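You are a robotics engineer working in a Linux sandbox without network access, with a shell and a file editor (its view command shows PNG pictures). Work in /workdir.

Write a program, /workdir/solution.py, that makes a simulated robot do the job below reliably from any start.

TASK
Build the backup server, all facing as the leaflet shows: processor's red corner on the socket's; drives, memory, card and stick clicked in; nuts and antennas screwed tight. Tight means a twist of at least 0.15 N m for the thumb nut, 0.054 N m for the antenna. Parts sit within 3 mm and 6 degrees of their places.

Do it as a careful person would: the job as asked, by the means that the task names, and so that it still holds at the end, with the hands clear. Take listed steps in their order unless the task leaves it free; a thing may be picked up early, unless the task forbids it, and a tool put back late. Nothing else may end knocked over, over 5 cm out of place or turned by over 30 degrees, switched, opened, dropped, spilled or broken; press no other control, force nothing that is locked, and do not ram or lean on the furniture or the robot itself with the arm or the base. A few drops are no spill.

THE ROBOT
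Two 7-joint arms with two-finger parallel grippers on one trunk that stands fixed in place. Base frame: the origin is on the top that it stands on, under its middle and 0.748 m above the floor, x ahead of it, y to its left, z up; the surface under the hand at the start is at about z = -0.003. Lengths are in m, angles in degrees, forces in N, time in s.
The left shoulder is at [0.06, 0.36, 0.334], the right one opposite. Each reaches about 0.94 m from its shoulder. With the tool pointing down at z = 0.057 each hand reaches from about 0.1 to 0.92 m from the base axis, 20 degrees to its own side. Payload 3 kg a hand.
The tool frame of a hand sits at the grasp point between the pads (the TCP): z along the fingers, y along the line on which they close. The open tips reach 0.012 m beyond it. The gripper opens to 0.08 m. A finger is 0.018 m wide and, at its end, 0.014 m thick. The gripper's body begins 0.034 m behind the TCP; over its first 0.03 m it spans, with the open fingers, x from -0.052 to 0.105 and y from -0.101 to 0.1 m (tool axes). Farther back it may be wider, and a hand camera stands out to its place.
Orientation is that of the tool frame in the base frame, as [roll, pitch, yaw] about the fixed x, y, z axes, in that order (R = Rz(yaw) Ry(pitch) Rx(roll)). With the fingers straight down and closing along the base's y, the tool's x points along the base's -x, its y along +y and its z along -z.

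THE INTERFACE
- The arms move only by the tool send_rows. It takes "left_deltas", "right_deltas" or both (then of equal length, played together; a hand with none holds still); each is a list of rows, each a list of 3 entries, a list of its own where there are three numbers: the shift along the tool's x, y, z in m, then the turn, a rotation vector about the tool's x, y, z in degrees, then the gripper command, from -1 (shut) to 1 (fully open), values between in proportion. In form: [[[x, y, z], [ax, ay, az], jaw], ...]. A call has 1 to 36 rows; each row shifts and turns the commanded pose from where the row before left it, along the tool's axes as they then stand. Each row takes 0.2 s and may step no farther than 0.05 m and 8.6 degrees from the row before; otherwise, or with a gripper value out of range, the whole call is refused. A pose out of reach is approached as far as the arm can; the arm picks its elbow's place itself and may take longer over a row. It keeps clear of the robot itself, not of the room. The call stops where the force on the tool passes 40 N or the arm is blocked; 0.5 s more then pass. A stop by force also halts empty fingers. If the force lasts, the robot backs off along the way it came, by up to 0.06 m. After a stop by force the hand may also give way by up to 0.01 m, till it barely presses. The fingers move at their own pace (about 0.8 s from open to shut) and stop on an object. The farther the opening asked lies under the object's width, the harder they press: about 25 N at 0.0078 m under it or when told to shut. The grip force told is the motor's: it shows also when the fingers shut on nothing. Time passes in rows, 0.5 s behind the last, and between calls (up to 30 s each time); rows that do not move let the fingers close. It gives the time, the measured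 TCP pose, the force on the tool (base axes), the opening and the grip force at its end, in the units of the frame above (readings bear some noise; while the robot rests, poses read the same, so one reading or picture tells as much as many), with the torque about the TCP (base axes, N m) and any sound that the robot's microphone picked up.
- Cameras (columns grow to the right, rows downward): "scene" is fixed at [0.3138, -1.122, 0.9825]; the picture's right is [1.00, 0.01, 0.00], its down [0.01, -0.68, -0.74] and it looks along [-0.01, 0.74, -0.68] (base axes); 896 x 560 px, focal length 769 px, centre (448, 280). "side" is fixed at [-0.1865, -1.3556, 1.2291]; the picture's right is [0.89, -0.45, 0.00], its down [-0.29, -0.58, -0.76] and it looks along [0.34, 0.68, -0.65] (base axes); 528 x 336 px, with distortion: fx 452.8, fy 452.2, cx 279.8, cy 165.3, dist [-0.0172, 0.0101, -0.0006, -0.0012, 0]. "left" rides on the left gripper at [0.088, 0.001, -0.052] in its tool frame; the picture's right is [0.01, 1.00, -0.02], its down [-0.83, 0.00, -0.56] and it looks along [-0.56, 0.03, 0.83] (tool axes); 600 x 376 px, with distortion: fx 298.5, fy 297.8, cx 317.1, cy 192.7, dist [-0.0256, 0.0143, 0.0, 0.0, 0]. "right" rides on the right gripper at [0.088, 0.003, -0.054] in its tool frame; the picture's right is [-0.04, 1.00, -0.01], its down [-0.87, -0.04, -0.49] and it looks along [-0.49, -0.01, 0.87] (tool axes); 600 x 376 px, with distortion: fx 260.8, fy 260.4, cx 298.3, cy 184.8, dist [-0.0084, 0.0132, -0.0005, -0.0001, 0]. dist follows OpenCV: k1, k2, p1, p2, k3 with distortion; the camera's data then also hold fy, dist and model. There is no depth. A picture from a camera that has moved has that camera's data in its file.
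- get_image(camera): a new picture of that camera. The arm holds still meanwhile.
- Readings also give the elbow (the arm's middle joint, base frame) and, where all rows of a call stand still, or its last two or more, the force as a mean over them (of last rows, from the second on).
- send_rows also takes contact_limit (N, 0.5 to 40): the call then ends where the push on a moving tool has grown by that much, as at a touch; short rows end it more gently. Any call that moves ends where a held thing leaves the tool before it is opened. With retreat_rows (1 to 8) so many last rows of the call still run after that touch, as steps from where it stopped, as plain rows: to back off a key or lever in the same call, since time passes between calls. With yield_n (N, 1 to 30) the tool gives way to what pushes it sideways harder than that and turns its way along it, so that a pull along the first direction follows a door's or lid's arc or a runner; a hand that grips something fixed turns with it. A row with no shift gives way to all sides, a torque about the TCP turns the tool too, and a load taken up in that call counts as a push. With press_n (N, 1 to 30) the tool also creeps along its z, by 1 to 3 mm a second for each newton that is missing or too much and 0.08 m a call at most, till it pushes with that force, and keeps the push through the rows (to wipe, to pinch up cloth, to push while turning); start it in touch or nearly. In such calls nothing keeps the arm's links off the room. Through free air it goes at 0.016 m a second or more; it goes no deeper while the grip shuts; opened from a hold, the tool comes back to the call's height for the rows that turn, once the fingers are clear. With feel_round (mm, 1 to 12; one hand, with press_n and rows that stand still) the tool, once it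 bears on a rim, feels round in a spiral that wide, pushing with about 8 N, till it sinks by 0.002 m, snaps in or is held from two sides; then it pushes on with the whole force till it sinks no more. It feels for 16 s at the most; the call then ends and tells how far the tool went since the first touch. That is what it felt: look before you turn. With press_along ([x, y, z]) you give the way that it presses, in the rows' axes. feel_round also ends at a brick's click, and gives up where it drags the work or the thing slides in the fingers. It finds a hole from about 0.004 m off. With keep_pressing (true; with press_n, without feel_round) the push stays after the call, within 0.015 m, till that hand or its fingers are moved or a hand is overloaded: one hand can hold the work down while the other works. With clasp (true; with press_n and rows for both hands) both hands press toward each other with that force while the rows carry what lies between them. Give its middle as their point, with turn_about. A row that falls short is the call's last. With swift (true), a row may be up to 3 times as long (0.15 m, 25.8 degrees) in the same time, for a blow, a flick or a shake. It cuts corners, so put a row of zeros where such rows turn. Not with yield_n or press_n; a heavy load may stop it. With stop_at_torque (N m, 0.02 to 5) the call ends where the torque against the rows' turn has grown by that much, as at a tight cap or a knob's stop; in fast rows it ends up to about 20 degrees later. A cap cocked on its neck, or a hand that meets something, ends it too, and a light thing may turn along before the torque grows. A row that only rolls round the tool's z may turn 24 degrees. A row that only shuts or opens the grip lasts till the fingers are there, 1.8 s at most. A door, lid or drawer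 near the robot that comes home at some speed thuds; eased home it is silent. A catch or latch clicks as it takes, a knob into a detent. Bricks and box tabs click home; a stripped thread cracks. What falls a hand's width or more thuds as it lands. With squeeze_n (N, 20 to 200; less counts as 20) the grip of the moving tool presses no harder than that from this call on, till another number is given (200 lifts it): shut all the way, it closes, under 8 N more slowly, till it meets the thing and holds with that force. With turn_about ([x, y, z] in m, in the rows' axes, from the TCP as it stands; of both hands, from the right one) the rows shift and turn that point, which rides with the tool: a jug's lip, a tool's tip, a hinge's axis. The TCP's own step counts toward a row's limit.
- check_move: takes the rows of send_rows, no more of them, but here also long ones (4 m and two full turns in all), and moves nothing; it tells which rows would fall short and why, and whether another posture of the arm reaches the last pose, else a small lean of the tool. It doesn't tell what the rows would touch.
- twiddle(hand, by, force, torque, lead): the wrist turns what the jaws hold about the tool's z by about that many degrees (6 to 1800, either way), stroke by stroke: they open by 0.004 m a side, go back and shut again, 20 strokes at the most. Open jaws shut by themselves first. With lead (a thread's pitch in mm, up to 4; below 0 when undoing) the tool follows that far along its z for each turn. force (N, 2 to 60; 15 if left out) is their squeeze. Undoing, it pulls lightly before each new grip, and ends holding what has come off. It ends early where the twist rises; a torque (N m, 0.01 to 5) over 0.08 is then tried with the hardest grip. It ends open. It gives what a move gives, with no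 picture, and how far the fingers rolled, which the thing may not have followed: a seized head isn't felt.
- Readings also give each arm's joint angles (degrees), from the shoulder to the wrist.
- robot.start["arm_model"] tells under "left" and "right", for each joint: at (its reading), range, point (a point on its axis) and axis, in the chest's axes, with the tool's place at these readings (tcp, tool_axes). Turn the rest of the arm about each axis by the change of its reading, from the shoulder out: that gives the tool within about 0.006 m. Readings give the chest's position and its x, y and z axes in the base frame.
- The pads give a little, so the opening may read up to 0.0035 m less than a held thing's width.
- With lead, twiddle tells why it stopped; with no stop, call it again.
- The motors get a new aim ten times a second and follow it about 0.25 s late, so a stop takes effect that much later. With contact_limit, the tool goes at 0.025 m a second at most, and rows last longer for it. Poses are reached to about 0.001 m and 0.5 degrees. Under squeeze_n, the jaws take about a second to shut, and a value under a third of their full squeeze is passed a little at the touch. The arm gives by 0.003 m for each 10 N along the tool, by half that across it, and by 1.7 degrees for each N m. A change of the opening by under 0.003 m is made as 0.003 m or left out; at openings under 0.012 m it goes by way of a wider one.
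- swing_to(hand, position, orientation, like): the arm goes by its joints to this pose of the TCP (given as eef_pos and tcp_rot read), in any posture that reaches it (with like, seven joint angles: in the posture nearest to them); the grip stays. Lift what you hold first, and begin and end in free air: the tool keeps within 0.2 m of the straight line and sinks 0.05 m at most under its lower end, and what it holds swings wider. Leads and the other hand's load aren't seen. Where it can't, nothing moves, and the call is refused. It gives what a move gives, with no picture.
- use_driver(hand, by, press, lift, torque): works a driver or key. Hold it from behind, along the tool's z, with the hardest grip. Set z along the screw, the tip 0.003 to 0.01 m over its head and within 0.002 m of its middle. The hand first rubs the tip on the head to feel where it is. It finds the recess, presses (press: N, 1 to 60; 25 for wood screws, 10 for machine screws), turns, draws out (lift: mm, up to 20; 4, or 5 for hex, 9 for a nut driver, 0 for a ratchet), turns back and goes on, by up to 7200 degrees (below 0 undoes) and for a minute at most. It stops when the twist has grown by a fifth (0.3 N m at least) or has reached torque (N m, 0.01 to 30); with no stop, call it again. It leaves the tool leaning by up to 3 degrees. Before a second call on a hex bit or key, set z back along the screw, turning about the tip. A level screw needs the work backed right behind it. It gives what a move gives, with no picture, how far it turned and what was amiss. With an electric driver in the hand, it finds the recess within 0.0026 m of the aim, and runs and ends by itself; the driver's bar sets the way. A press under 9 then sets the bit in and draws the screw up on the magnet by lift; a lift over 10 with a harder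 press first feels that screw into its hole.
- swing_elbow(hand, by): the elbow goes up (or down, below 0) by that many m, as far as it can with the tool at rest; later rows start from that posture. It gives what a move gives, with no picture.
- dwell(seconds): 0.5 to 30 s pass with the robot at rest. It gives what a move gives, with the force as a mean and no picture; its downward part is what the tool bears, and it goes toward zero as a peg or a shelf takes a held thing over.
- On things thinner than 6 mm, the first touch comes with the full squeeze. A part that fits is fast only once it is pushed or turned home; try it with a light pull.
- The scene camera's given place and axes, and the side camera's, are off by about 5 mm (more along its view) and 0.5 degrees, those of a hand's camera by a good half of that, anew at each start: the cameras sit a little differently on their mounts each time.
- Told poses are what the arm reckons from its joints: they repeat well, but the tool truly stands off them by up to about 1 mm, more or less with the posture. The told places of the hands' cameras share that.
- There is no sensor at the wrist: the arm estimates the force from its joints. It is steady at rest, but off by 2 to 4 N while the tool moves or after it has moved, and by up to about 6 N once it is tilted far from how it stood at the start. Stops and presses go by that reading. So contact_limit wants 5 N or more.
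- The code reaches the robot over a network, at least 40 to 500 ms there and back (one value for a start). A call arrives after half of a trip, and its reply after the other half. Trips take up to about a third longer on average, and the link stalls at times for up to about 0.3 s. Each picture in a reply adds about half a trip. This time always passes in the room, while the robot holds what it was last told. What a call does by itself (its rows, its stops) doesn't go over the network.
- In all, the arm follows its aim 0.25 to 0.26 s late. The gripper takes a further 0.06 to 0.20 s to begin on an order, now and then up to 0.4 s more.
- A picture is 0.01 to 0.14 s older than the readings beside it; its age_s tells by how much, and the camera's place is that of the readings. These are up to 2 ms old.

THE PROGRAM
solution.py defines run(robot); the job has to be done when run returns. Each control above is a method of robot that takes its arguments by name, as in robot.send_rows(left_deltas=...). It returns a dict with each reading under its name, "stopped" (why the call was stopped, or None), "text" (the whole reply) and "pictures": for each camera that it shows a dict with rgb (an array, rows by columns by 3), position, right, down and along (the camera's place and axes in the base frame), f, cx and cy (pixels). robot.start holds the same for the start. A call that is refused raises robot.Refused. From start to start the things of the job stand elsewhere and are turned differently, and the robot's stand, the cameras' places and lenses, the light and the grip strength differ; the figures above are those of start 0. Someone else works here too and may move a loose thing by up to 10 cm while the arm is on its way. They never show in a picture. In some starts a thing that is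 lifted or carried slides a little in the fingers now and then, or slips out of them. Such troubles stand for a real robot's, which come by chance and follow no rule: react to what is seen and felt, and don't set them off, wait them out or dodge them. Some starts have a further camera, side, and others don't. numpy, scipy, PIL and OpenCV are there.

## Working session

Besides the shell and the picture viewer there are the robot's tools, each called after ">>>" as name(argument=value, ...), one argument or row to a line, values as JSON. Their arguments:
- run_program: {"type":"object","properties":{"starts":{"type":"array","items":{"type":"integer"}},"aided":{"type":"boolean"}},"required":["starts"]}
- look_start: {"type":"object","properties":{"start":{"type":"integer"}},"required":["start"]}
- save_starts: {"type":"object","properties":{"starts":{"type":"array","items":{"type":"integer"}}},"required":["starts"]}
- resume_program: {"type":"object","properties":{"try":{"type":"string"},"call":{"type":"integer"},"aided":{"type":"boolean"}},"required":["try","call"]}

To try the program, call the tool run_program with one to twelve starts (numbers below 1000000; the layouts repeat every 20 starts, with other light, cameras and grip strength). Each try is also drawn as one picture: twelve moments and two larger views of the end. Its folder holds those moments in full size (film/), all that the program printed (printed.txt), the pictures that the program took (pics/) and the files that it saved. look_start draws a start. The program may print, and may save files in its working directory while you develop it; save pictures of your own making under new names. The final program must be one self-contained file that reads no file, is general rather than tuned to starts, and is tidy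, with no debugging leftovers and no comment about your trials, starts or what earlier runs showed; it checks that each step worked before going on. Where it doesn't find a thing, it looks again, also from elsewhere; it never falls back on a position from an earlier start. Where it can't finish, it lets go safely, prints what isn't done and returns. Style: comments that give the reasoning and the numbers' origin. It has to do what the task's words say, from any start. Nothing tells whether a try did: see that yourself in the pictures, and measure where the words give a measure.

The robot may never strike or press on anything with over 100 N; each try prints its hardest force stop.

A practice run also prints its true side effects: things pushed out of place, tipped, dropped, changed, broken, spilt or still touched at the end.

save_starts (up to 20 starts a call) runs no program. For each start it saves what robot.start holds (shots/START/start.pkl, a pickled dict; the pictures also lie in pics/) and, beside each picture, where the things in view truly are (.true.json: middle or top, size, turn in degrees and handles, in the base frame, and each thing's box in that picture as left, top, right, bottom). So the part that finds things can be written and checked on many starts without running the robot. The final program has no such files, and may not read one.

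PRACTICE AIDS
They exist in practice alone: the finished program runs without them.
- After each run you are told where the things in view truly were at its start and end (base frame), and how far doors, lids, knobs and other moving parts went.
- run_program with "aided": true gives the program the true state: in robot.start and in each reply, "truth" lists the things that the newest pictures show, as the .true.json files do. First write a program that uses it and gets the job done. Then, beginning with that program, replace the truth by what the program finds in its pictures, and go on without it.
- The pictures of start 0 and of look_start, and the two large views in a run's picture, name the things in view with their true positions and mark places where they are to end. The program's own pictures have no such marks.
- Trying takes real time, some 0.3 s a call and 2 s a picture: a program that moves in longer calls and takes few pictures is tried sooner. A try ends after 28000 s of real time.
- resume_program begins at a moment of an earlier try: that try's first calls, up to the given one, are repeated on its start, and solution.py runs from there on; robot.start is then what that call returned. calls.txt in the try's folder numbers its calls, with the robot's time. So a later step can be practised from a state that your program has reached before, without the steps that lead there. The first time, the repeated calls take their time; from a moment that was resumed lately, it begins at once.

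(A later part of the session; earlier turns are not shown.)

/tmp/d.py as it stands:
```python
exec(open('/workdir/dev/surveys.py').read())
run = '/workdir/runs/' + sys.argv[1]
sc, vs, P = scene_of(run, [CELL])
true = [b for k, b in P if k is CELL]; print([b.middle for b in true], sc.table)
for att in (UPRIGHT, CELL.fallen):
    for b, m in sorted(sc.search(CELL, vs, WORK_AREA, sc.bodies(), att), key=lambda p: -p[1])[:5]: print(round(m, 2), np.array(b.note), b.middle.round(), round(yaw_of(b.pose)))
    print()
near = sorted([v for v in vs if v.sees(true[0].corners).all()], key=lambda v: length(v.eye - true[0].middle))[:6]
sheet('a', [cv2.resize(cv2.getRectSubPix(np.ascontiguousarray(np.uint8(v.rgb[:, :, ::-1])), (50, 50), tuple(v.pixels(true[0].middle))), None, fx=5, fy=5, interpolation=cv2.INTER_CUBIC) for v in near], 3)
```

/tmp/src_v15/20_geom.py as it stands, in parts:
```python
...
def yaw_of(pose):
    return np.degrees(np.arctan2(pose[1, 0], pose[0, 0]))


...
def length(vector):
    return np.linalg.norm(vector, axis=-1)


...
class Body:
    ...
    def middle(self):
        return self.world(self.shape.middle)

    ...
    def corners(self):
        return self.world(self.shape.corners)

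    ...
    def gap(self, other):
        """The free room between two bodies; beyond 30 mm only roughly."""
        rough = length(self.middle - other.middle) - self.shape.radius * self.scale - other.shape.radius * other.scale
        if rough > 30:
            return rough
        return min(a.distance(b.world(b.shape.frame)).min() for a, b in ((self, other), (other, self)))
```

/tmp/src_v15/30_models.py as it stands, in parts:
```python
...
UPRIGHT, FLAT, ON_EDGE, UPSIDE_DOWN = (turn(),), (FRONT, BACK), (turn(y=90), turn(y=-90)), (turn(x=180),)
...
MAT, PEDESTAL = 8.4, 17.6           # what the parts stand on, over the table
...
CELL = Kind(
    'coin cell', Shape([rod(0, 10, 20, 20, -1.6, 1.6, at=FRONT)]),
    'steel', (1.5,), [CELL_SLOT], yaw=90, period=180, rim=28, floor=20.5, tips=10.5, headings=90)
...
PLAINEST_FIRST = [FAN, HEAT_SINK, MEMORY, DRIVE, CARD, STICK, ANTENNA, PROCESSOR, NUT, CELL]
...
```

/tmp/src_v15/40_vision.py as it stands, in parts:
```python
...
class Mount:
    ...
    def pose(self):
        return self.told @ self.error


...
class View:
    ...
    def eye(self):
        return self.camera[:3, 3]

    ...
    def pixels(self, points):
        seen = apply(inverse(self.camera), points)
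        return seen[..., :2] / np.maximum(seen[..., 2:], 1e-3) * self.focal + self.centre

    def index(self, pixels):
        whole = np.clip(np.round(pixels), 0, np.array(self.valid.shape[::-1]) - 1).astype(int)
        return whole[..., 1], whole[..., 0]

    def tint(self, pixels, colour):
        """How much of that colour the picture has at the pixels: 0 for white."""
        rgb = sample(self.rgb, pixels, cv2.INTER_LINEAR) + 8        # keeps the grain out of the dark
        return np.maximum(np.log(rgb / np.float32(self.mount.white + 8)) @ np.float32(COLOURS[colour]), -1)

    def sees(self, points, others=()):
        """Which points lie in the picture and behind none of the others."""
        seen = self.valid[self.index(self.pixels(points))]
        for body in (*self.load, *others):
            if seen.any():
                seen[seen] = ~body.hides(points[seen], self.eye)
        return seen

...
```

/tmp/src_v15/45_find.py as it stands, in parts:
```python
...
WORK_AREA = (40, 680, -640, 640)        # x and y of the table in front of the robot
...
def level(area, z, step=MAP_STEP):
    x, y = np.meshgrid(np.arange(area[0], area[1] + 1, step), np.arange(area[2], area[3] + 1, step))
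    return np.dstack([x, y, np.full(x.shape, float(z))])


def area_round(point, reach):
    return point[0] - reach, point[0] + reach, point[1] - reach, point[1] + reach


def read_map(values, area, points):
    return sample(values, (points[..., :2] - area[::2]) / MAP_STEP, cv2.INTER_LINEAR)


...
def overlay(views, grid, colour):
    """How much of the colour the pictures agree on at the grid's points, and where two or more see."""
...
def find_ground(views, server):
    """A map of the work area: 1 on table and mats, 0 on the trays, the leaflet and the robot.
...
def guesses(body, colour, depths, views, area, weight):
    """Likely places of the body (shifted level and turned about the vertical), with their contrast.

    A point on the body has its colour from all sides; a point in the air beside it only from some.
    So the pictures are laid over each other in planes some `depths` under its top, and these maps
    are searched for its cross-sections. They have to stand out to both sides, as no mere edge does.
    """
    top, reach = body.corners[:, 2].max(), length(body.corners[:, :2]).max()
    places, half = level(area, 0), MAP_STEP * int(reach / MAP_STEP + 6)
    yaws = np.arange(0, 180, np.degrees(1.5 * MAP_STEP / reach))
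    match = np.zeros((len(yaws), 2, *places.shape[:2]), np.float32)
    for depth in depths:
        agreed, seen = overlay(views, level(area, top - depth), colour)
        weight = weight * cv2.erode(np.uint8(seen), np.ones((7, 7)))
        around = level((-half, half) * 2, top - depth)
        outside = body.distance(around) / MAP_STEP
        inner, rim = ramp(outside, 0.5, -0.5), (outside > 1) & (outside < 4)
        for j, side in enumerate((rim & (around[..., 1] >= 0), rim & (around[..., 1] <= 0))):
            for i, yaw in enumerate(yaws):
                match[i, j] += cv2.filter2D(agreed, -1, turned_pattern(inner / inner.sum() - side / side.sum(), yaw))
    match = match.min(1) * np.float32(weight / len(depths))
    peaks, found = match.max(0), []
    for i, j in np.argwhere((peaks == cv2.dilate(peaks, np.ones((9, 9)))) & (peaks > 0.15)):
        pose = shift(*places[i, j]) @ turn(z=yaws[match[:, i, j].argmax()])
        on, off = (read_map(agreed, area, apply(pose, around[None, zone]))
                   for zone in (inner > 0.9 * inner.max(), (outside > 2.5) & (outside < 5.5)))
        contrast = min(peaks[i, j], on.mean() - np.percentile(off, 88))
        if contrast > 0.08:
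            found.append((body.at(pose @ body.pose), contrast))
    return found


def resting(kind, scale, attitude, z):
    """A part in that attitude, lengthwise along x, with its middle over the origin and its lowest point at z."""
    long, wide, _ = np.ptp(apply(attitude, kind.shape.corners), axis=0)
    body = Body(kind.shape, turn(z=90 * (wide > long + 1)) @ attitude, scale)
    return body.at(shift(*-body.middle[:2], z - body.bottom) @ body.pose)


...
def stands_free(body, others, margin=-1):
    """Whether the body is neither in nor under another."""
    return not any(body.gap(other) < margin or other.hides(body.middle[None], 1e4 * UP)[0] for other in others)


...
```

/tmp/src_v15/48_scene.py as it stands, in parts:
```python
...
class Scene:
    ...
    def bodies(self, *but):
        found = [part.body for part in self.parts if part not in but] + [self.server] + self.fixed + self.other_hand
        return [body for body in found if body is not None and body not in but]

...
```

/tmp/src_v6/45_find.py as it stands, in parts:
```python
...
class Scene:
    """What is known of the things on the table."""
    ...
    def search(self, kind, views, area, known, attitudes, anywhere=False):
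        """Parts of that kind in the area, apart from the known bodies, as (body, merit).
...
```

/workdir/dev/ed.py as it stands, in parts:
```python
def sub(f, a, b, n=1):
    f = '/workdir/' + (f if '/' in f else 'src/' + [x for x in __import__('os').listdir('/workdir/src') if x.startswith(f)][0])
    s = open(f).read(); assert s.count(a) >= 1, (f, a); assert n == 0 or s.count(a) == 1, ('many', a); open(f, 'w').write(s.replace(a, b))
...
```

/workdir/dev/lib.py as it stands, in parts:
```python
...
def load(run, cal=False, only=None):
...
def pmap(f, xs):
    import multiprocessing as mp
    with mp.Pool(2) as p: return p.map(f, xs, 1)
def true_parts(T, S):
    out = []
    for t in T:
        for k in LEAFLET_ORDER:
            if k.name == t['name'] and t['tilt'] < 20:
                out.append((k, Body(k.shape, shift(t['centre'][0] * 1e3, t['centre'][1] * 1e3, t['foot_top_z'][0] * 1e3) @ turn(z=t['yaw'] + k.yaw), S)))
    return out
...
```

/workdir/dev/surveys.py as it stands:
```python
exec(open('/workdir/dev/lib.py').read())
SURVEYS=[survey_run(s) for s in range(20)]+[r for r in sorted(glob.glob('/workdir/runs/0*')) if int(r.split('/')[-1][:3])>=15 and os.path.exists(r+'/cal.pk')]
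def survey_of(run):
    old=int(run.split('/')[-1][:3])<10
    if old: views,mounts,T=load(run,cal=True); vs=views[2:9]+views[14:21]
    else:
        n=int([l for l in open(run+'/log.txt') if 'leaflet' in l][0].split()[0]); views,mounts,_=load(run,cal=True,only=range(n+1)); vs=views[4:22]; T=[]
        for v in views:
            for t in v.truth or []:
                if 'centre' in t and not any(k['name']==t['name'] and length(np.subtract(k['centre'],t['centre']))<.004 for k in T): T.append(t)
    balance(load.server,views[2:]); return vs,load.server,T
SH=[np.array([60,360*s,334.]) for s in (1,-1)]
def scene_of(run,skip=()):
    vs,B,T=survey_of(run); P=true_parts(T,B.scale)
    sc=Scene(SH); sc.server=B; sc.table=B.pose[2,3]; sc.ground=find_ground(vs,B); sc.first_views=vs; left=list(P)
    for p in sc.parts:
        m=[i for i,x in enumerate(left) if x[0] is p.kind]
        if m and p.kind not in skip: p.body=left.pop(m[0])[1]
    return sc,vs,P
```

```bash
cd /workdir && cat src/46_fallen.py
```

```text
# ---------------------------------------------------------------------------------------------
# Finding what has fallen. It may lie anyhow, but it lies where the first pictures showed nothing.
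# ---------------------------------------------------------------------------------------------

class Backdrop:
    """For every second pixel of a picture: its colour, and the point of the known things that it should show.

    The things come in pairs: where each is now, and where it was in the first pictures (None to leave it out).
    """

    def __init__(self, view, things, table):
        self.view = view
        self.colour = cv2.blur(view.rgb, (3, 3))[::2, ::2] / np.float32(view.mount.white)
        known = view.valid[::2, ::2]
        pixels = 2 * np.dstack(np.indices(known.shape)[::-1])
        rays = unit(np.dstack([(pixels - view.centre) / view.focal, np.ones(known.shape)])) @ view.camera[:3, :3].T
        self.points = np.float32(view.eye + rays * (table + MAT / 2 - view.eye[2]) / np.minimum(rays[..., 2:], -0.05))
        self.at_first, left_out, moved = self.points.copy(), np.zeros_like(known), np.zeros(known.shape, np.uint8)
        for body, first in things:
            near = length(np.cross(rays, body.middle - view.eye)) < body.shape.radius * body.scale
            cover = body.shape.cover(body.local(self.points[near]), body.local(view.eye))
            self.points[near] += cover[:, None] * (view.eye - self.points[near])
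            near[near] = cover > 0
            self.at_first[near], left_out[near] = (first or body).world(body.local(self.points[near])), first is None
            moved[near] = first is not None and body.shape is not SERVER and length(body.middle - first.middle) > 20
        self.slack = 1 + cv2.dilate(moved, np.ones((3, 3)))     # in another place a part is lit differently
        self.known, self.news, self.edges = known & ~left_out, None, None

    def index(self, points):
        rows, columns = self.view.index(self.view.pixels(points))
        return rows // 2, columns // 2

    def compared(self, firsts):
        """Set the news: 1 where none of the first pictures has that colour, -1 where one has, 0 where none tells."""
        points, colour = self.at_first[self.known], self.colour[self.known]
        least = np.full(len(points), np.inf)
        for first in firsts:
            at = first.index(points)
            seen = np.flatnonzero(first.known[at] & (length(first.points[at] - points) < 8))
            now, then = colour[seen], first.colour[at][seen]
            shade = np.clip(now.sum(1) / (then.sum(1) + 1e-3), 0.4, 1)      # new shadows count for little
            change = np.log((now + 0.1) / (shade[:, None] * then + 0.1))
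            light = change.mean(1)                  # between pictures it differs four times as much as the hue
            change = np.hypot(length(change - light[:, None]) / 0.12, light / 0.5) + (1 - shade) / 2
            least[seen] = np.minimum(least[seen], change)
        self.news = np.zeros(self.known.shape, np.float32)
        self.news[self.known] = np.isfinite(least) * (2 * ramp(least / self.slack[self.known], 0.5, 1.5) - 1)
        rgb = self.view.rgb
        strength = np.hypot(*(length(cv2.Sobel(rgb, -1, *way)) / 8 for way in ((1, 0), (0, 1)))) / (3 + 0.06 * rgb.mean(2))
        fine, broad = (cv2.GaussianBlur(strength ** 2 / (strength ** 2 + 1), (0, 0), size)[::2, ::2] for size in (1, 5))
        self.edges = (fine - 0.7 * broad) * cv2.dilate(self.news.clip(0, 1), np.ones((3, 3)))
        return self

    def on_and_round(self, body):
        """The pixels that the body covers, and those in a narrow band round them."""
        on = np.zeros(self.known.shape, np.uint8)
        cv2.fillConvexPoly(on, cv2.convexHull(np.int32(8 * self.view.pixels(body.corners).clip(-5e3, 5e3))), 1, shift=4)
        shown = self.known & (self.points[..., 2] < body.middle[2] + 6)
        return shown & (on > 0), shown & (cv2.dilate(on, np.ones((7, 7))) > on)


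def news_at(backdrops, points):
    """How new the pictures find the points in space, and how much like a new edge: two arrays of -1 to 1."""
    total, count = 0, 1
    for one in backdrops:
        at = one.index(points)
        seen = one.known[at] & (points[..., 2] > one.points[at][..., 2] - 6)
        total, count = total + seen * np.array([one.news[at], one.edges[at]]), count + seen
    return np.float32(total / count)


def novelty(kind, body, backdrops, unchanged):
    """0 to 1: whether what the body covers is new and has the part's colour, unlike what lies round it.

    Where a part is expected, a faint change is enough, and `unchanged` is the credit for none at all.
    """
    news, tints = ([], []), ([], [])
    for one in backdrops:
        for zone, new, tint in zip(one.on_and_round(body), news, tints):
            new += list(one.news[zone])
            tint += list(np.log(one.colour[zone] + 0.06) @ COLOURS[kind.colour])
    if not all(news):
        return 0.0
    (on, around), contrast = map(np.mean, news), np.percentile(tints[0], 75) - np.median(tints[1])
    colourless = kind is PROCESSOR and lean_of(body.pose) > 140     # its underside is as green as the board
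    credit = ramp(on, -0.8, 0.2) * (0.6 + 0.4 * max(ramp(contrast, 0, 0.2), colourless))
    return (np.interp(on, (-1, -0.5), (unchanged, 1)) if unchanged else credit) * np.interp(around, (-0.4, 0.2), (1, 0.6))


def climbed(worth, spread):
    """Turns and places, the best first: random ones keep each random step that adds worth, and the worst drop out."""
    random = np.random.default_rng(0)
    turns, places = Rotation.from_quat(random.normal(size=(6000, 4))).as_matrix(), spread * random.normal(size=(6000, 3))
    merits = worth(turns, places)
    for count, size in zip(np.geomspace(6000, 300, 70), np.geomspace(1, 0.1, 70)):
        steps = size * random.normal(size=(2, *places.shape)) * (random.random((2, *places.shape)) < 0.5)
        tried = turns @ Rotation.from_rotvec(0.4 * steps[0]).as_matrix(), places + spread * steps[1]
        merit = worth(*tried)
        better = merit > merits
        turns[better], places[better], merits[better] = tried[0][better], tried[1][better], merit[better]
        kept = np.argsort(-merits)[:int(count)]
        turns, places, merits = turns[kept], places[kept], merits[kept]
    return zip(turns, places)


def tumbled(body, backdrops, others, table):
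    """The body, near its place, in some poses in which it fills what is new and has its edges on new edges."""
    shape, random = body.shape, np.random.default_rng(0)
    step = max(1.5, shape.radius / 25)
    half = int(1.8 * shape.radius / step) + 4
    grid = body.middle + step * (np.moveaxis(np.indices((2 * half + 1,) * 3), 0, 3) - half)
    values = news_at(backdrops, grid)
    values[:, grid[..., 2] < table - 1.5] = -1
    for other in others:
        near = (values[0] > -0.3) & (length(grid - other.middle) < other.shape.radius * other.scale)
        near[near] = other.distance(grid[near]) < -1.5
        values[:, near] = -0.3                      # no worse than that, as a drive may have dropped into a bay
    inner = random.uniform(shape.low, shape.high, (400, 3))
    points = [(some - shape.middle).T * body.scale / step
              for some in (inner[shape.distance(inner) < 0.5][:80], random.permutation(shape.points)[:120])]
    rays, faces = unit(np.array([one.view.eye for one in backdrops]) - body.middle), 1 / (shape.high - shape.low)

    def per_point(turns, places):
        cells = (np.int32(turns @ some + places[..., None] / step + half + 0.5).clip(0, 2 * half) for some in points)
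        inside, on_edges = (value[at[:, 0], at[:, 1], at[:, 2]].mean(1) for value, at in zip(values, cells))
        return inside + 3 * on_edges + 0.3

    def by_area(turns, places):
        """Edgeways to the cameras, a plate fits any one strong edge; showing its face, it explains more."""
        return per_point(turns, places) * (abs(rays @ turns) @ faces).mean(1) ** 0.7

    found = []
    for worth, enough in ((by_area, 5), (per_point, 9)):
        for axes, place in climbed(worth, shape.radius / 4):
            pose = shift(*body.middle + place)
            pose[:3, :3] = axes
            one = body.at(pose @ shift(*-shape.middle * body.scale))
            if len(found) < enough and all(other.distance(one.corners).max() > 2 * step for other in found):
                found.append(one)
    return found
```

```bash
cd /workdir && cat > /tmp/e.py <<'E'
exec(open('/workdir/dev/surveys.py').read())
run = '/workdir/runs/' + sys.argv[1]
sc, vs, P = scene_of(run, [CELL])
b = [b for k, b in P if k is CELL][0]
top = b.corners[:, 2].max(); print(top, sc.table + (MAT + 20) * b.scale, b.scale, yaw_of(b.pose))
ag, seen = overlay(vs, level(area_round(b.middle, 14), top - 1.5), 'steel')
print(ag.round(1)); print(read_map(sc.ground, WORK_AREA, b.middle[None, None]))
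E
python3 /tmp/e.py 051_start303
```

```text
18.280450320066905 18.26039325492565 0.9640225160033452 -94.00000000000001
[[-0.8 -0.7 -0.7 -0.6 -0.6 -0.6 -0.6 -0.6 -0.7 -0.7 -0.8 -0.8 -0.9 -0.9 -0.9]
 [-0.8 -0.7 -0.7 -0.6 -0.6 -0.6 -0.6 -0.6 -0.7 -0.8 -0.9 -0.9 -1.  -0.9 -0.9]
 [-0.8 -0.7 -0.7 -0.6 -0.6 -0.6 -0.5 -0.5 -0.7 -0.8 -0.9 -0.9 -1.  -0.9 -0.9]
 [-0.8 -0.7 -0.7 -0.6 -0.6 -0.6 -0.5 -0.5 -0.6 -0.9 -0.9 -1.  -1.  -0.9 -1. ]
 [-0.7 -0.7 -0.6 -0.6 -0.6 -0.5 -0.4 -0.3 -0.5 -1.  -1.  -1.  -1.  -1.  -1. ]
 [-0.7 -0.7 -0.6 -0.6 -0.6 -0.5 -0.4 -0.2 -0.4 -1.  -1.  -0.9 -1.  -1.  -0.9]
 [-0.7 -0.7 -0.6 -0.6 -0.6 -0.5 -0.4 -0.2 -0.3 -0.9 -1.  -0.9 -1.  -1.  -0.9]
 [-0.7 -0.7 -0.6 -0.6 -0.6 -0.5 -0.4 -0.2 -0.3 -0.8 -1.  -1.  -1.  -1.  -0.9]
 [-0.7 -0.7 -0.6 -0.6 -0.6 -0.5 -0.4 -0.1 -0.3 -0.8 -1.  -1.  -1.  -1.  -0.9]
 [-0.7 -0.6 -0.6 -0.6 -0.6 -0.6 -0.4 -0.2 -0.3 -0.7 -0.9 -1.  -1.  -0.9 -0.9]
 [-0.7 -0.6 -0.6 -0.6 -0.6 -0.6 -0.5 -0.3 -0.3 -0.6 -0.9 -0.9 -1.  -0.9 -0.9]
 [-0.7 -0.6 -0.6 -0.6 -0.6 -0.6 -0.5 -0.4 -0.4 -0.7 -0.9 -0.9 -0.9 -0.9 -0.9]
 [-0.7 -0.6 -0.6 -0.6 -0.5 -0.6 -0.6 -0.5 -0.5 -0.6 -0.8 -0.8 -0.8 -0.8 -0.9]
 [-0.7 -0.6 -0.6 -0.5 -0.5 -0.5 -0.5 -0.5 -0.5 -0.6 -0.7 -0.8 -0.8 -0.8 -0.8]
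 [-0.6 -0.6 -0.6 -0.5 -0.5 -0.5 -0.5 -0.5 -0.5 -0.6 -0.7 -0.7 -0.7 -0.7 -0.8]]
[[1.]]
```

```bash
cd /workdir && cat >> /tmp/e.py <<'E'
body = resting(CELL, b.scale, UPRIGHT[0], sc.table + MAT * b.scale)
w = read_map(sc.ground, WORK_AREA, level(WORK_AREA, 0))
G = sorted(guesses(body, 'steel', (1.5,), vs, WORK_AREA, w), key=lambda g: -g[1])
print(len(G))
for g, c in G:
    if length(g.middle - b.middle) < 30 or stands_free(g, sc.bodies(), 6): print(g.middle.round(), round(c, 2), stands_free(g, sc.bodies(), 6), round(min(g.gap(o) for o in sc.bodies())), [o.middle.round() for o in sc.bodies() if not stands_free(g, [o], 6)])
E
python3 /tmp/e.py 051_start303 | tail -12; sed -n 1,20p runs/051_start303/log.txt | cut -c1-170
```

```text
 [-0.7 -0.7 -0.6 -0.6 -0.6 -0.5 -0.4 -0.2 -0.3 -0.9 -1.  -0.9 -1.  -1.  -0.9]
 [-0.7 -0.7 -0.6 -0.6 -0.6 -0.5 -0.4 -0.2 -0.3 -0.8 -1.  -1.  -1.  -1.  -0.9]
 [-0.7 -0.7 -0.6 -0.6 -0.6 -0.5 -0.4 -0.1 -0.3 -0.8 -1.  -1.  -1.  -1.  -0.9]
 [-0.7 -0.6 -0.6 -0.6 -0.6 -0.6 -0.4 -0.2 -0.3 -0.7 -0.9 -1.  -1.  -0.9 -0.9]
 [-0.7 -0.6 -0.6 -0.6 -0.6 -0.6 -0.5 -0.3 -0.3 -0.6 -0.9 -0.9 -1.  -0.9 -0.9]
 [-0.7 -0.6 -0.6 -0.6 -0.6 -0.6 -0.5 -0.4 -0.4 -0.7 -0.9 -0.9 -0.9 -0.9 -0.9]
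 [-0.7 -0.6 -0.6 -0.6 -0.5 -0.6 -0.6 -0.5 -0.5 -0.6 -0.8 -0.8 -0.8 -0.8 -0.9]
 [-0.7 -0.6 -0.6 -0.5 -0.5 -0.5 -0.5 -0.5 -0.5 -0.6 -0.7 -0.8 -0.8 -0.8 -0.8]
 [-0.6 -0.6 -0.6 -0.5 -0.5 -0.5 -0.5 -0.5 -0.5 -0.6 -0.7 -0.7 -0.7 -0.7 -0.8]]
[[1.]]
16
[610. 588.   9.] 0.1 True 239 []
100 server [296.9 -70.6  -9.1  -0.    0.  -26.2] 0.9640225160033452 14 leaflet [542.2 -43.   -6.2   0.    0.   -4.1]
~100   found cooling fan 0.75 1 (array([0.55, 0.75]), array([443.4, 336.1,  -1. ,   0. ,   0. ,  90.8]), '[-0.1  0.4  0.2] y0 t0')
~100   found heat sink 0.79 1 (array([0.35, 0.79]), array([356.8, 334.7,  -0.7,   0. ,   0. ,  90.8]), '[ 0.3 -0.3 -0.8] y0 t0')
~100   found memory module 0.67 1 (array([0.64, 0.67]), array([291.5, 348.8,  -1.2,   0. ,   0. ,  95.2]), '[ 0.1 -0.5 -0.2] y0 t0')
~100   found memory module 0.64 1 (array([0.62, 0.64]), array([245.9, 323.1,  -0.9,   0. ,   0. ,  90.1]), '[-0.1 -0.1 -0.5] y0 t0')
~100   found hard drive 0.48 0 (array([0.46, 0.48]), array([ 337.4, -288.7,   -1. ,    0. ,    0. ,   90.3]), '[-0.3  0.4 -0.2] y0 t0')
~100   found hard drive 0.47 0 (array([0.78, 0.47]), array([ 385.4, -288.4,   -1. ,    0. ,    0. ,   90.3]), '[ 0.4  0.4 -0.2] y0 t0')
~100   found hard drive 0.46 0 (array([0.84, 0.46]), array([ 289.2, -289. ,   -1.2,    0. ,    0. ,   90.2]), '[0.  0.2 0. ] y0 t0')
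100   found hard drive 0.44 0 (array([0.79, 0.44]), array([ 241. , -289.3,   -0.8,    0. ,    0. ,   90. ]), '[ 0.3  0.  -0.4] y0 t0')
100   found network card 0.43 0 (array([0.36, 0.43]), array([ 245.3, -409.6,   -1.2,    0. ,    0. ,  -89.9]), '[-0.6 -0.1  0.1] y0 t1')
~100   found boot stick 0.47 0 (array([0.76, 0.47]), array([ 321.9, -409.8,   -1.1,    0. ,    0. ,   68. ]), '[-0.1 -0.2  0.2] y0 t0')
~100   found antenna 0.57 1 (array([0.68, 0.57]), array([ 458.2, -384.5,   -8.9,    0. ,    0. ,    0. ]), '[-0.1 86.5  7.7] y0 t0')
~100   found antenna 0.56 1 (array([0.64, 0.56]), array([ 457.8, -297.7,   -2.1,    0. ,    0. ,    0.2]), '[ 0.2 -0.3  0.9] y0 t0')
~100   found processor 0.65 1 (array([0.38, 0.65]), array([299. , 205. ,   7.3,   0. ,   0. , 172.8]), '[ 0.1 -1.   0.2] y0 t0')
~100   found thumb nut 0.66 1 (array([0.97, 0.66]), array([440.7, 151.2,  -8.8,   0. ,   0. ,  -1.3]), '[0.3 0.8 0.1] y0 t0')
~100   found thumb nut 0.63 1 (array([1.  , 0.63]), array([375.2, 189.3,  -0.9,   0. ,   0. ,   1.4]), '[-0.2  0.7  0.1] y0 t0')
100   found coin cell 0.27 0 None
100 == processor [299. 205.  10.] 123s
~102   untwist 0 50 0 [   4.   31.   59.  116.  -30.   60. -156.] [  57.   14.    2.  116.   -0.   58. -176.]
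~102   option (30, np.float64(20.8)) right w 36 lean 5 along 0
```

```bash
cd /workdir && cat >> /tmp/e.py <<'E'
print('----')
for g, c in G: print(g.middle.round(), round(c, 2))
for area in (area_round(b.middle, 40), area_round(b.middle + 1, 40)):
    print([(g.middle.round(), round(c, 2)) for g, c in guesses(body, 'steel', (1.5,), vs, area, read_map(sc.ground, WORK_AREA, level(area, 0)))])
ag, seen = overlay(vs, level(area_round(b.middle + 1, 10), top - 1.5), 'steel'); print(ag.round(2), seen.all(), body.corners[:, 2].max())
for v in vs:
    p = np.array([[[221, 245, top - 1.5], [215, 245, top - 1.5]]])
    if v.sees(p[0]).all(): print(v.hand, v.eye.round(), v.tint(v.pixels(p), 'steel'))
E
python3 /tmp/e.py 051_start303 | sed -n '/----/,$p'
```

```text
----
[292. -54.   9.] 0.63
[292. 334.   9.] 0.62
[290. 362.   9.] 0.57
[244. 342.   9.] 0.55
[246. 324.   9.] 0.43
[314. -10.   9.] 0.43
[246. 308.   9.] 0.4
[440. -58.   9.] 0.17
[ 340. -162.    9.] 0.16
[ 330. -156.    9.] 0.15
[266. -28.   9.] 0.14
[206.   2.   9.] 0.13
[344. 302.   9.] 0.13
[278.  -2.   9.] 0.13
[218.  26.   9.] 0.11
[610. 588.   9.] 0.1
[(array([221., 245.,   9.]), np.float32(0.28))]
[]
[[-0.61 -0.57 -0.57 -0.55 -0.52 -0.54 -0.79 -0.89 -0.9  -0.95 -0.92]
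 [-0.62 -0.58 -0.57 -0.52 -0.42 -0.42 -0.81 -0.96 -0.96 -0.96 -0.96]
 [-0.61 -0.58 -0.56 -0.49 -0.33 -0.32 -0.82 -1.   -0.97 -0.96 -0.98]
 [-0.61 -0.58 -0.56 -0.47 -0.3  -0.22 -0.69 -0.99 -0.98 -0.94 -0.99]
 [-0.6  -0.57 -0.56 -0.47 -0.29 -0.16 -0.53 -0.96 -0.97 -0.95 -1.  ]
 [-0.6  -0.57 -0.57 -0.49 -0.27 -0.12 -0.5  -0.93 -0.98 -0.99 -1.  ]
 [-0.6  -0.58 -0.57 -0.49 -0.26 -0.13 -0.5  -0.92 -0.97 -0.96 -0.96]
 [-0.59 -0.57 -0.57 -0.52 -0.33 -0.21 -0.48 -0.87 -0.93 -0.94 -0.95]
 [-0.58 -0.57 -0.57 -0.55 -0.44 -0.34 -0.45 -0.83 -0.93 -0.92 -0.94]
 [-0.57 -0.55 -0.56 -0.56 -0.51 -0.44 -0.48 -0.72 -0.84 -0.84 -0.87]
 [-0.57 -0.54 -0.54 -0.56 -0.54 -0.5  -0.51 -0.66 -0.77 -0.79 -0.82]] True 18.260393254925653
left [230. 441. 337.] [[-0.33 -0.55]]
left [370. 441. 364.] [[-0.2  -0.52]]
left [490. 441. 417.] [[-0.17 -0.57]]
left [490. 270. 418.] [[-0.01 -0.58]]
left [370. 272. 363.] [[ 0.08 -0.56]]
left [231. 271. 337.] [[-0.13 -0.62]]
left [231. 101. 337.] [[-0.12 -0.48]]
left [370. 101. 364.] [[ 0.06 -0.4 ]]
left [490. 102. 418.] [[-0.1  -0.49]]
right [ 490. -101.  422.] [[-0.05 -0.31]]
```

```bash
cd /workdir && cat > /tmp/f.py <<'E'
exec(open('/workdir/dev/surveys.py').read())
run = '/workdir/runs/' + sys.argv[1]
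sc, vs, P = scene_of(run, [CELL])
b = [b for k, b in P if k is CELL][0]
src = open('/workdir/src/45_find.py').read()
exec(src.replace("        if contrast > 0.08:", "        print(places[i, j], yaws[match[:, i, j].argmax()], peaks[i, j], on, np.percentile(off, 88), match[:, i, j], inner[inner > 0].round(2))\n        if contrast > 0.08:"))
body = resting(CELL, b.scale, UPRIGHT[0], sc.table + MAT * b.scale)
for d in ((0, 0, 0), (1, 1, 0), (1, 0, 0), (0, 1, 0)):
    area = area_round(b.middle + d, 30); print(d)
    guesses(body, 'steel', (1.5,), vs, area, read_map(sc.ground, WORK_AREA, level(area, 0)))
E
python3 /tmp/f.py 051_start303
```

```text
(0, 0, 0)
[221. 245.   0.] 88.03142010071356 0.27736858 [[-0.25 -0.21 -0.18 -0.14]] -0.5395686 [0.23 0.21 0.21 0.23 0.25 0.28 0.24 0.21 0.2  0.21 0.19] [0.27 0.27 0.27 0.27 0.27 0.27 0.22 0.42 0.98 1.   1.   1.   0.83 0.22 0.27 0.27 0.27 0.27 0.27 0.27 0.22]
(1, 1, 0)
[218. 246.   0.] 0.0 0.26627168 [[-0.57 -0.57 -0.49 -0.27]] -0.5486954 [0.27 0.23 0.2  0.16 0.13 0.11 0.13 0.18 0.23 0.26 0.26] [0.27 0.27 0.27 0.27 0.27 0.27 0.22 0.42 0.98 1.   1.   1.   0.83 0.22 0.27 0.27 0.27 0.27 0.27 0.27 0.22]
(1, 0, 0)
[218. 245.   0.] 0.0 0.26661047 [[-0.57 -0.56 -0.48 -0.28]] -0.55684686 [0.27 0.24 0.21 0.17 0.14 0.12 0.14 0.18 0.22 0.25 0.26] [0.27 0.27 0.27 0.27 0.27 0.27 0.22 0.42 0.98 1.   1.   1.   0.83 0.22 0.27 0.27 0.27 0.27 0.27 0.27 0.22]
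(0, 1, 0)
[221. 246.   0.] 88.03142010071356 0.27864775 [[-0.23 -0.2  -0.16 -0.15]] -0.5370937 [0.24 0.21 0.22 0.23 0.25 0.28 0.24 0.22 0.21 0.22 0.2 ] [0.27 0.27 0.27 0.27 0.27 0.27 0.22 0.42 0.98 1.   1.   1.   0.83 0.22 0.27 0.27 0.27 0.27 0.27 0.27 0.22]
```

```bash
cd /workdir && cat dev/t_find.py dev/bench.py | head -70; nproc; cat dev/ed.py
```

```text
exec(open('/workdir/dev/surveys.py').read())
SH=[np.array([60,360*s,334.]) for s in (1,-1)]
def one(run):
    vs,B,T=survey_of(run); P=true_parts(T,B.scale); t0=time.time()
    sc=Scene(SH); sc.server=B; sc.table=B.pose[2,3]; sc.fixed.append(find_leaflet(vs,sc.table)); sc.ground=find_ground(vs,B); sc.first_views=vs
    allf={}; orig=sc.search
    def srch(kind,views,area,known,att,anywhere=False):
        r=orig(kind,views,area,known,att,anywhere); allf.setdefault(kind,[]).extend((b,m*(1 if att is UPRIGHT else .9)) for b,m in r); return r
    sc.search=srch
    global log
    log=lambda *a,**k:None
    sc.find_missing(vs,WORK_AREA); out=[]; stat={}
    for k in PLAINEST_FIRST:
        ps=[p for p in sc.parts if p.kind is k]
        for p in ps:
            if p.body is None: out.append('  %s missing'%k.name); continue
            f=p.body; m=max(m for b,m in allf[k] if length(b.middle-f.middle)<3); stat.setdefault(k.name,[]).append(m)
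            d=min((length(f.middle-t.middle),abs(wrap(yaw_of(f.pose)-yaw_of(t.pose),k.period))*(not k.tight)) for kk,t in P if kk is k) if any(kk is k for kk,t in P) else (99,0)
            if (d[0]>4 or d[1]>6 or lean_of(f.pose)>1) and not (k is ANTENNA and m>.5 and lean_of(f.pose)<1): out.append('  %s %s m%.2f at %s lean %.0f'%(k.name,np.round(d,1),m,f.middle.round(),lean_of(f.pose)))
        stat.setdefault(k.name+' next',[]).append(max([m for b,m in allf[k] if stands_free(b,[p.body for p in ps if p.body],5)],default=0))
    return run.split('/')[-1]+' %.0fs'%(time.time()-t0)+'\n'.join(out),stat
if __name__=='__main__':
    R=pmap(one,SURVEYS); print('\n'.join(r[0] for r in R if len(r[0])>18)); print(R[0][0])
    for k in PLAINEST_FIRST: print(k.name,*[np.percentile(sum((r[1].get(k.name+x,[]) for r in R),[]),q) for x,q in (('',[0,10,50]),(' next',[50,90,100]))])
exec(open('/workdir/dev/case.py').read())
def one(a):
    run, n = a
    try:
        c = case_at(run, n); sc, part, views = scene_of(run, c, False)
        if KINDS and part.kind.name.split()[-1][:3] not in KINDS: return None
        if any(p.body is None and p is not part for p in sc.parts) or len(c['parts']) < 16: return None
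        sc, part, views = scene_of(run, c); T = truth_of(sc, part, views)
        srv = [t for v in views for t in v.truth or [] if t['name'] == 'backup server']
        if srv and length((np.array(srv[0]['centre']) * 1e3 - sc.server.pose[:3, 3])[:2]) > 3:
            t = srv[0]; sc.put_server(sc.server.at(shift(t['centre'][0] * 1e3, t['centre'][1] * 1e3, sc.table) @ turn(z=t['yaw'])))
        B = [sc.backdrop(v).compared(sc.first_backdrops) for v in views]
        def feats(b):
            Z = [one.on_and_round(b) for one in B]
            news = [np.concatenate([one.news[z[i]] for one, z in zip(B, Z)] + [[0]]).mean() for i in (0, 1)]
            col = [np.vstack([np.log(one.colour[z[i]] + .06) for one, z in zip(B, Z)] + [np.zeros((1, 3))]) for i in (0, 1)]
            gaps = [b.gap(o) for o in sc.bodies()]
            return dict(on=news[0], round=news[1], col=[c[::max(len(c) // 200, 1)] for c in col], gap=min(gaps), hgap=min(b.gap(o) for o in sc.holders), bottom=b.bottom - sc.table, nov=novelty(part.kind, b, B, 0), credit=sc.credit(part.kind, b, views, sc.bodies()))
        first = np.vstack([np.log(one.colour[one.on_and_round(part.first)[0] | False] + .06) for one in sc.first_backdrops] + [np.zeros((1, 3))]) if 0 else None
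        found = sc.search_anew(part if BYPART else part.kind, views, c['area'])
        return dict(run=run[-3:], n=n, kind=part.kind.name.split()[-1][:3], area=c['area'], truth=T, last=part.last_seen, found=[(b.pose, b.middle, m, b.note, feats(b)) for b, m in found])
    except Exception: import traceback; traceback.print_exc()
import inspect as _i
BYPART = list(_i.signature(Scene.search_anew).parameters)[1] == 'part'
KINDS = sys.argv[2:]
A = [(d.split('/')[-1], c['n']) for d in sorted(glob.glob('/workdir/runs/038_*')) for c in cases(d.split('/')[-1]) if c['area'] != WORK_AREA]
skip = lambda r, n: r[-3:] == '145' and 700 < n < 1500 or r[-3:] == '144' and 1100 < n < 1400 or r[-3:] == '151' and 200 < n < 550
pickle.dump([r for r in pmap(one, [a for a in A if not skip(*a)]) if r], open('/workdir/v/bench_%s.pk' % sys.argv[1], 'wb'))
2
def sub(f, a, b, n=1):
    f = '/workdir/' + (f if '/' in f else 'src/' + [x for x in __import__('os').listdir('/workdir/src') if x.startswith(f)][0])
    s = open(f).read(); assert s.count(a) >= 1, (f, a); assert n == 0 or s.count(a) == 1, ('many', a); open(f, 'w').write(s.replace(a, b))
def between(f, a, b, new):
    f = '/workdir/src/' + [x for x in __import__('os').listdir('/workdir/src') if x.startswith(f)][0]
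    s = open(f).read(); i = s.index(a); j = s.index(b, i) if b else len(s); open(f, 'w').write(s[:i] + new + s[j:])
```

```bash
cd /workdir && cat > dev/t_sides.py <<'E'
exec(open('/workdir/dev/surveys.py').read())
old_guesses = {}
exec(open('/tmp/src_v15/45_find.py').read(), globals(), old_guesses); G = {'old': old_guesses['guesses'], 'new': guesses}
log = lambda *a, **k: None
def one(run):
    global guesses
    try: vs, B, T = survey_of(run)
    except Exception: return None
    P = true_parts(T, B.scale); out = {}
    if len(P) < 12: return None
    ground = find_ground(vs, B)
    for name in G:
        guesses = G[name]; t0 = time.time()
        sc = Scene(SH); sc.server = B; sc.table = B.pose[2, 3]; sc.ground = ground
        for k in KINDS:
            known = sc.bodies() + [b for kk, b in P if PLAINEST_FIRST.index(kk) < PLAINEST_FIRST.index(k)]
            F = sc.search(k, vs, WORK_AREA, known, UPRIGHT); true = [b for kk, b in P if kk is k]
            out[name, k.name] = [max([m for b, m in F if length(b.middle - t.middle) < 4], default=0) for t in true], max([m for b, m in F if all(length(b.middle - t.middle) > 25 for t in true)], default=0)
        out[name, 't'] = time.time() - t0
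    return run[14:], out
KINDS = [k for k in PLAINEST_FIRST if sys.argv[1] == 'all' or k.name.endswith(sys.argv[1])]
R = [r for r in pmap(one, [s for s in SURVEYS if s[14:] > '030'][::-int(sys.argv[2])]) if r]
pickle.dump(R, open('/tmp/sides_%s.pk' % sys.argv[1], 'wb'))
print(len(R), [np.mean([o[n, 't'] for _, o in R]).round(1) for n in G])
for k in KINDS:
    for n in G: print(k.name, n, np.sort(sum((o[n, k.name][0] for _, o in R), []))[:8], np.sort([o[n, k.name][1] for _, o in R])[-3:])
E
python3 - <<'E'
exec(open('/workdir/dev/ed.py').read())
sub('45', "They have to stand out to both sides, as no mere edge does.", "They have to stand out to all four sides, as no mere edge does.")
sub('45', "match = np.zeros((len(yaws), 2, *places.shape[:2]), np.float32)", "match = np.zeros((len(yaws), 4, *places.shape[:2]), np.float32)")
sub('45', "for j, side in enumerate((rim & (around[..., 1] >= 0), rim & (around[..., 1] <= 0))):", "for j, side in enumerate(rim & (sign * around[..., axis] >= 0) for axis in (0, 1) for sign in (1, -1)):")
E
time python3 dev/t_sides.py cell 1
```

```text
107 [np.float64(2.4), np.float64(2.4)]
coin cell old [0.   0.   0.32 0.38 0.39 0.39 0.4  0.41] [0.42 0.42 0.43]
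coin cell new [0.   0.   0.33 0.38 0.4  0.41 0.43 0.44] [0.42 0.42 0.43]
real	5m48.769s
user	10m55.983s
sys	0m16.630s
```

```bash
cd /workdir && python3 - <<'E'
import pickle, numpy as np
R = pickle.load(open('/tmp/sides_cell.pk', 'rb'))
for r, o in R:
    a, b = o['old', 'coin cell'], o['new', 'coin cell']
    if a[0] and (min(a[0] + b[0]) < .42 or max(a[1], b[1]) > .34 or abs(a[0][0] - b[0][0]) > .08): print(r, np.round(a[0], 2), round(a[1], 2), '|', np.round(b[0], 2), round(b[1], 2))
E
python3 /tmp/f.py 051_start303 | cut -c1-160
```

```text
051_start319 [0.56] 0.36 | [0.56] 0.36
051_start315 [0.59] 0.41 | [0.59] 0.41
051_start309 [0.44] 0.36 | [0.44] 0.36
051_start303 [0] 0.16 | [0.57] 0.16
044_start211 [0.4] 0.32 | [0.4] 0.32
044_start206 [0.59] 0.39 | [0.59] 0.39
044_start185 [0.51] 0.42 | [0.52] 0.42
044_start179 [0.63] 0.4 | [0.63] 0.4
042_start211 [0.38] 0.33 | [0.38] 0.33
042_start206 [0.58] 0.35 | [0.58] 0.35
042_start185 [0.51] 0.42 | [0.51] 0.42
042_start179 [0.62] 0.38 | [0.62] 0.38
041_start211 [0.41] 0.32 | [0.41] 0.32
040_start199 [0.54] 0.38 | [0.54] 0.38
040_start192 [0.39] 0.15 | [0.33] 0.15
040_start185 [0.54] 0.43 | [0.55] 0.43
039_start179 [0.64] 0.39 | [0.64] 0.39
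039_start172 [0.39] 0.31 | [0.55] 0.31
038_start145 [0.48] 0.2 | [0.49] 0.37
038_start143 [0.32] 0 | [0.55] 0
033_start83 [0.52] 0.21 | [0] 0.21
033_start81 [0] 0.15 | [0] 0.16
(0, 0, 0)
[221. 245.   0.] 88.03142010071356 0.27736858 [[-0.25 -0.21 -0.18 -0.14]] -0.5395686 [0.09 0.11 0.17 0.23 0.25 0.28 0.24 0.17 0.1  0.08 0.09] [0.27 0.27 0.27 0.
(1, 1, 0)
[222. 246.   0.] 88.03142010071356 0.25274622 [[-0.22 -0.16 -0.12 -0.14]] -0.5327325 [0.05 0.08 0.15 0.2  0.23 0.25 0.2  0.15 0.08 0.05 0.05] [0.27 0.27 0.27 0.
(1, 0, 0)
[222. 247.   0.] 88.03142010071356 0.24997213 [[-0.19 -0.14 -0.11 -0.17]] -0.5277518 [0.05 0.08 0.15 0.21 0.23 0.25 0.2  0.15 0.08 0.05 0.05] [0.27 0.27 0.27 0.
(0, 1, 0)
[221. 246.   0.] 88.03142010071356 0.27864775 [[-0.23 -0.2  -0.16 -0.15]] -0.5370937 [0.09 0.11 0.17 0.23 0.25 0.28 0.24 0.18 0.11 0.09 0.09] [0.27 0.27 0.27 0.
```

```bash
cd /workdir && sed -i 's/, inner\[inner > 0\].round(2))/)/' /tmp/f.py; for r in 033_start83 033_start81 040_start192; do echo $r; python3 /tmp/f.py $r | cut -c1-170; python3 /tmp/d.py $r | head -3; cp v/a.png v/c_$r.png; done; python3 -c "
import cv2, numpy as np
cv2.imwrite('v/a.png', np.vstack([cv2.imread('v/c_%s.png' % r)[:250] for r in ('033_start83', '033_start81', '040_start192')]))"
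```

```text
033_start83
(0, 0, 0)
[219. 247.   0.] 176.0417020437873 0.31156355 [[-0.23 -0.14 -0.4  -0.54]] -0.55232775 [0.29 0.27 0.25 0.23 0.22 0.21 0.22 0.25 0.26 0.29 0.31]
(1, 1, 0)
[218. 246.   0.] 0.0 0.30570185 [[-0.61 -0.57 -0.49 -0.27]] -0.54981154 [0.31 0.29 0.26 0.21 0.14 0.12 0.15 0.21 0.26 0.3  0.3 ]
(1, 0, 0)
[218. 247.   0.] 0.0 0.30811647 [[-0.61 -0.57 -0.49 -0.27]] -0.5496042 [0.31 0.28 0.25 0.19 0.12 0.11 0.15 0.21 0.27 0.3  0.31]
(0, 1, 0)
[219. 248.   0.] 176.0417020437873 0.3133294 [[-0.23 -0.14 -0.4  -0.54]] -0.55321044 [0.29 0.26 0.23 0.21 0.21 0.2  0.21 0.25 0.26 0.3  0.31]
[array([221.  , 245.  ,   8.64])] -9.240656833280026
0.21 [0.08 0.41] [221. 246.   1.] -92
0.21 [0.24 0.23] [ 97. 593.   0.] 84
033_start81
(0, 0, 0)
[253. 221.   0.] 65.80251144348178 0.16096151 [[-0.39 -0.41 -0.37 -0.34]] -0.42956224 [-0.05 -0.01  0.05  0.13  0.16  0.14  0.1   0.06 -0.01 -0.05 -0.06]
(1, 1, 0)
[254. 222.   0.] 65.80251144348178 0.1621982 [[-0.41 -0.39 -0.34 -0.32]] -0.4026624 [-0.04 -0.01  0.05  0.12  0.16  0.15  0.11  0.06 -0.   -0.03 -0.05]
(1, 0, 0)
[254. 223.   0.] 65.80251144348178 0.15921125 [[-0.4  -0.38 -0.31 -0.3 ]] -0.38946313 [-0.04 -0.    0.06  0.13  0.16  0.15  0.11  0.06  0.   -0.03 -0.05]
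(0, 1, 0)
[253. 220.   0.] 65.80251144348178 0.15748814 [[-0.41 -0.41 -0.38 -0.37]] -0.42657286 [-0.06 -0.02  0.04  0.12  0.16  0.13  0.1   0.05 -0.01 -0.05 -0.06]
[array([251.  , 221.  ,  17.32])] -0.664992356252544
0.16 [0.15 0.22] [505. 564.  19.] 96
0.14 [0.19 0.17] [ 230. -478.   10.] 104
040_start192
(0, 0, 0)
[240. 390.   0.] 0.0 0.17674455 [[-0.47 -0.46 -0.47 -0.48 -0.5 ]] -0.5038016 [0.18 0.17 0.16 0.13 0.12 0.12 0.12 0.12 0.13 0.16 0.17]
[244. 420.   0.] 147.53485507398108 0.2524807 [[-0.22 -0.29 -0.45 -0.51 -0.55]] -0.51212424 [0.19 0.16 0.14 0.12 0.1  0.11 0.14 0.19 0.23 0.25 0.22]
(1, 1, 0)
[241. 391.   0.] 0.0 0.19441499 [[-0.47 -0.47 -0.48 -0.5  -0.53]] -0.49657533 [0.19 0.19 0.18 0.15 0.12 0.09 0.09 0.12 0.14 0.18 0.18]
[245. 421.   0.] 147.53485507398108 0.24846084 [[-0.28 -0.22 -0.37 -0.48 -0.53]] -0.506186 [0.18 0.16 0.15 0.14 0.14 0.16 0.19 0.22 0.24 0.25 0.22]
(1, 0, 0)
[241. 390.   0.] 0.0 0.1938687 [[-0.47 -0.46 -0.47 -0.49 -0.53]] -0.49489093 [0.19 0.19 0.18 0.14 0.12 0.09 0.09 0.11 0.14 0.17 0.18]
[245. 420.   0.] 147.53485507398108 0.2465087 [[-0.29 -0.22 -0.37 -0.48 -0.53]] -0.5079582 [0.2  0.17 0.16 0.16 0.16 0.17 0.19 0.21 0.23 0.25 0.23]
(0, 1, 0)
[240. 391.   0.] 0.0 0.17615074 [[-0.48 -0.46 -0.47 -0.48 -0.51]] -0.51036257 [0.18 0.17 0.16 0.13 0.13 0.12 0.12 0.12 0.13 0.17 0.17]
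[244. 419.   0.] 147.53485507398108 0.25224295 [[-0.24 -0.29 -0.45 -0.51 -0.55]] -0.50992113 [0.21 0.18 0.16 0.13 0.12 0.12 0.14 0.18 0.22 0.25 0.23]
[array([248.  , 420.  ,  18.35])] -0.7805761724799424
0.33 [0.11 0.55] [247. 420.  19.] -98
0.15 [0.08 0.29] [ 448. -258.   10.] 99
```

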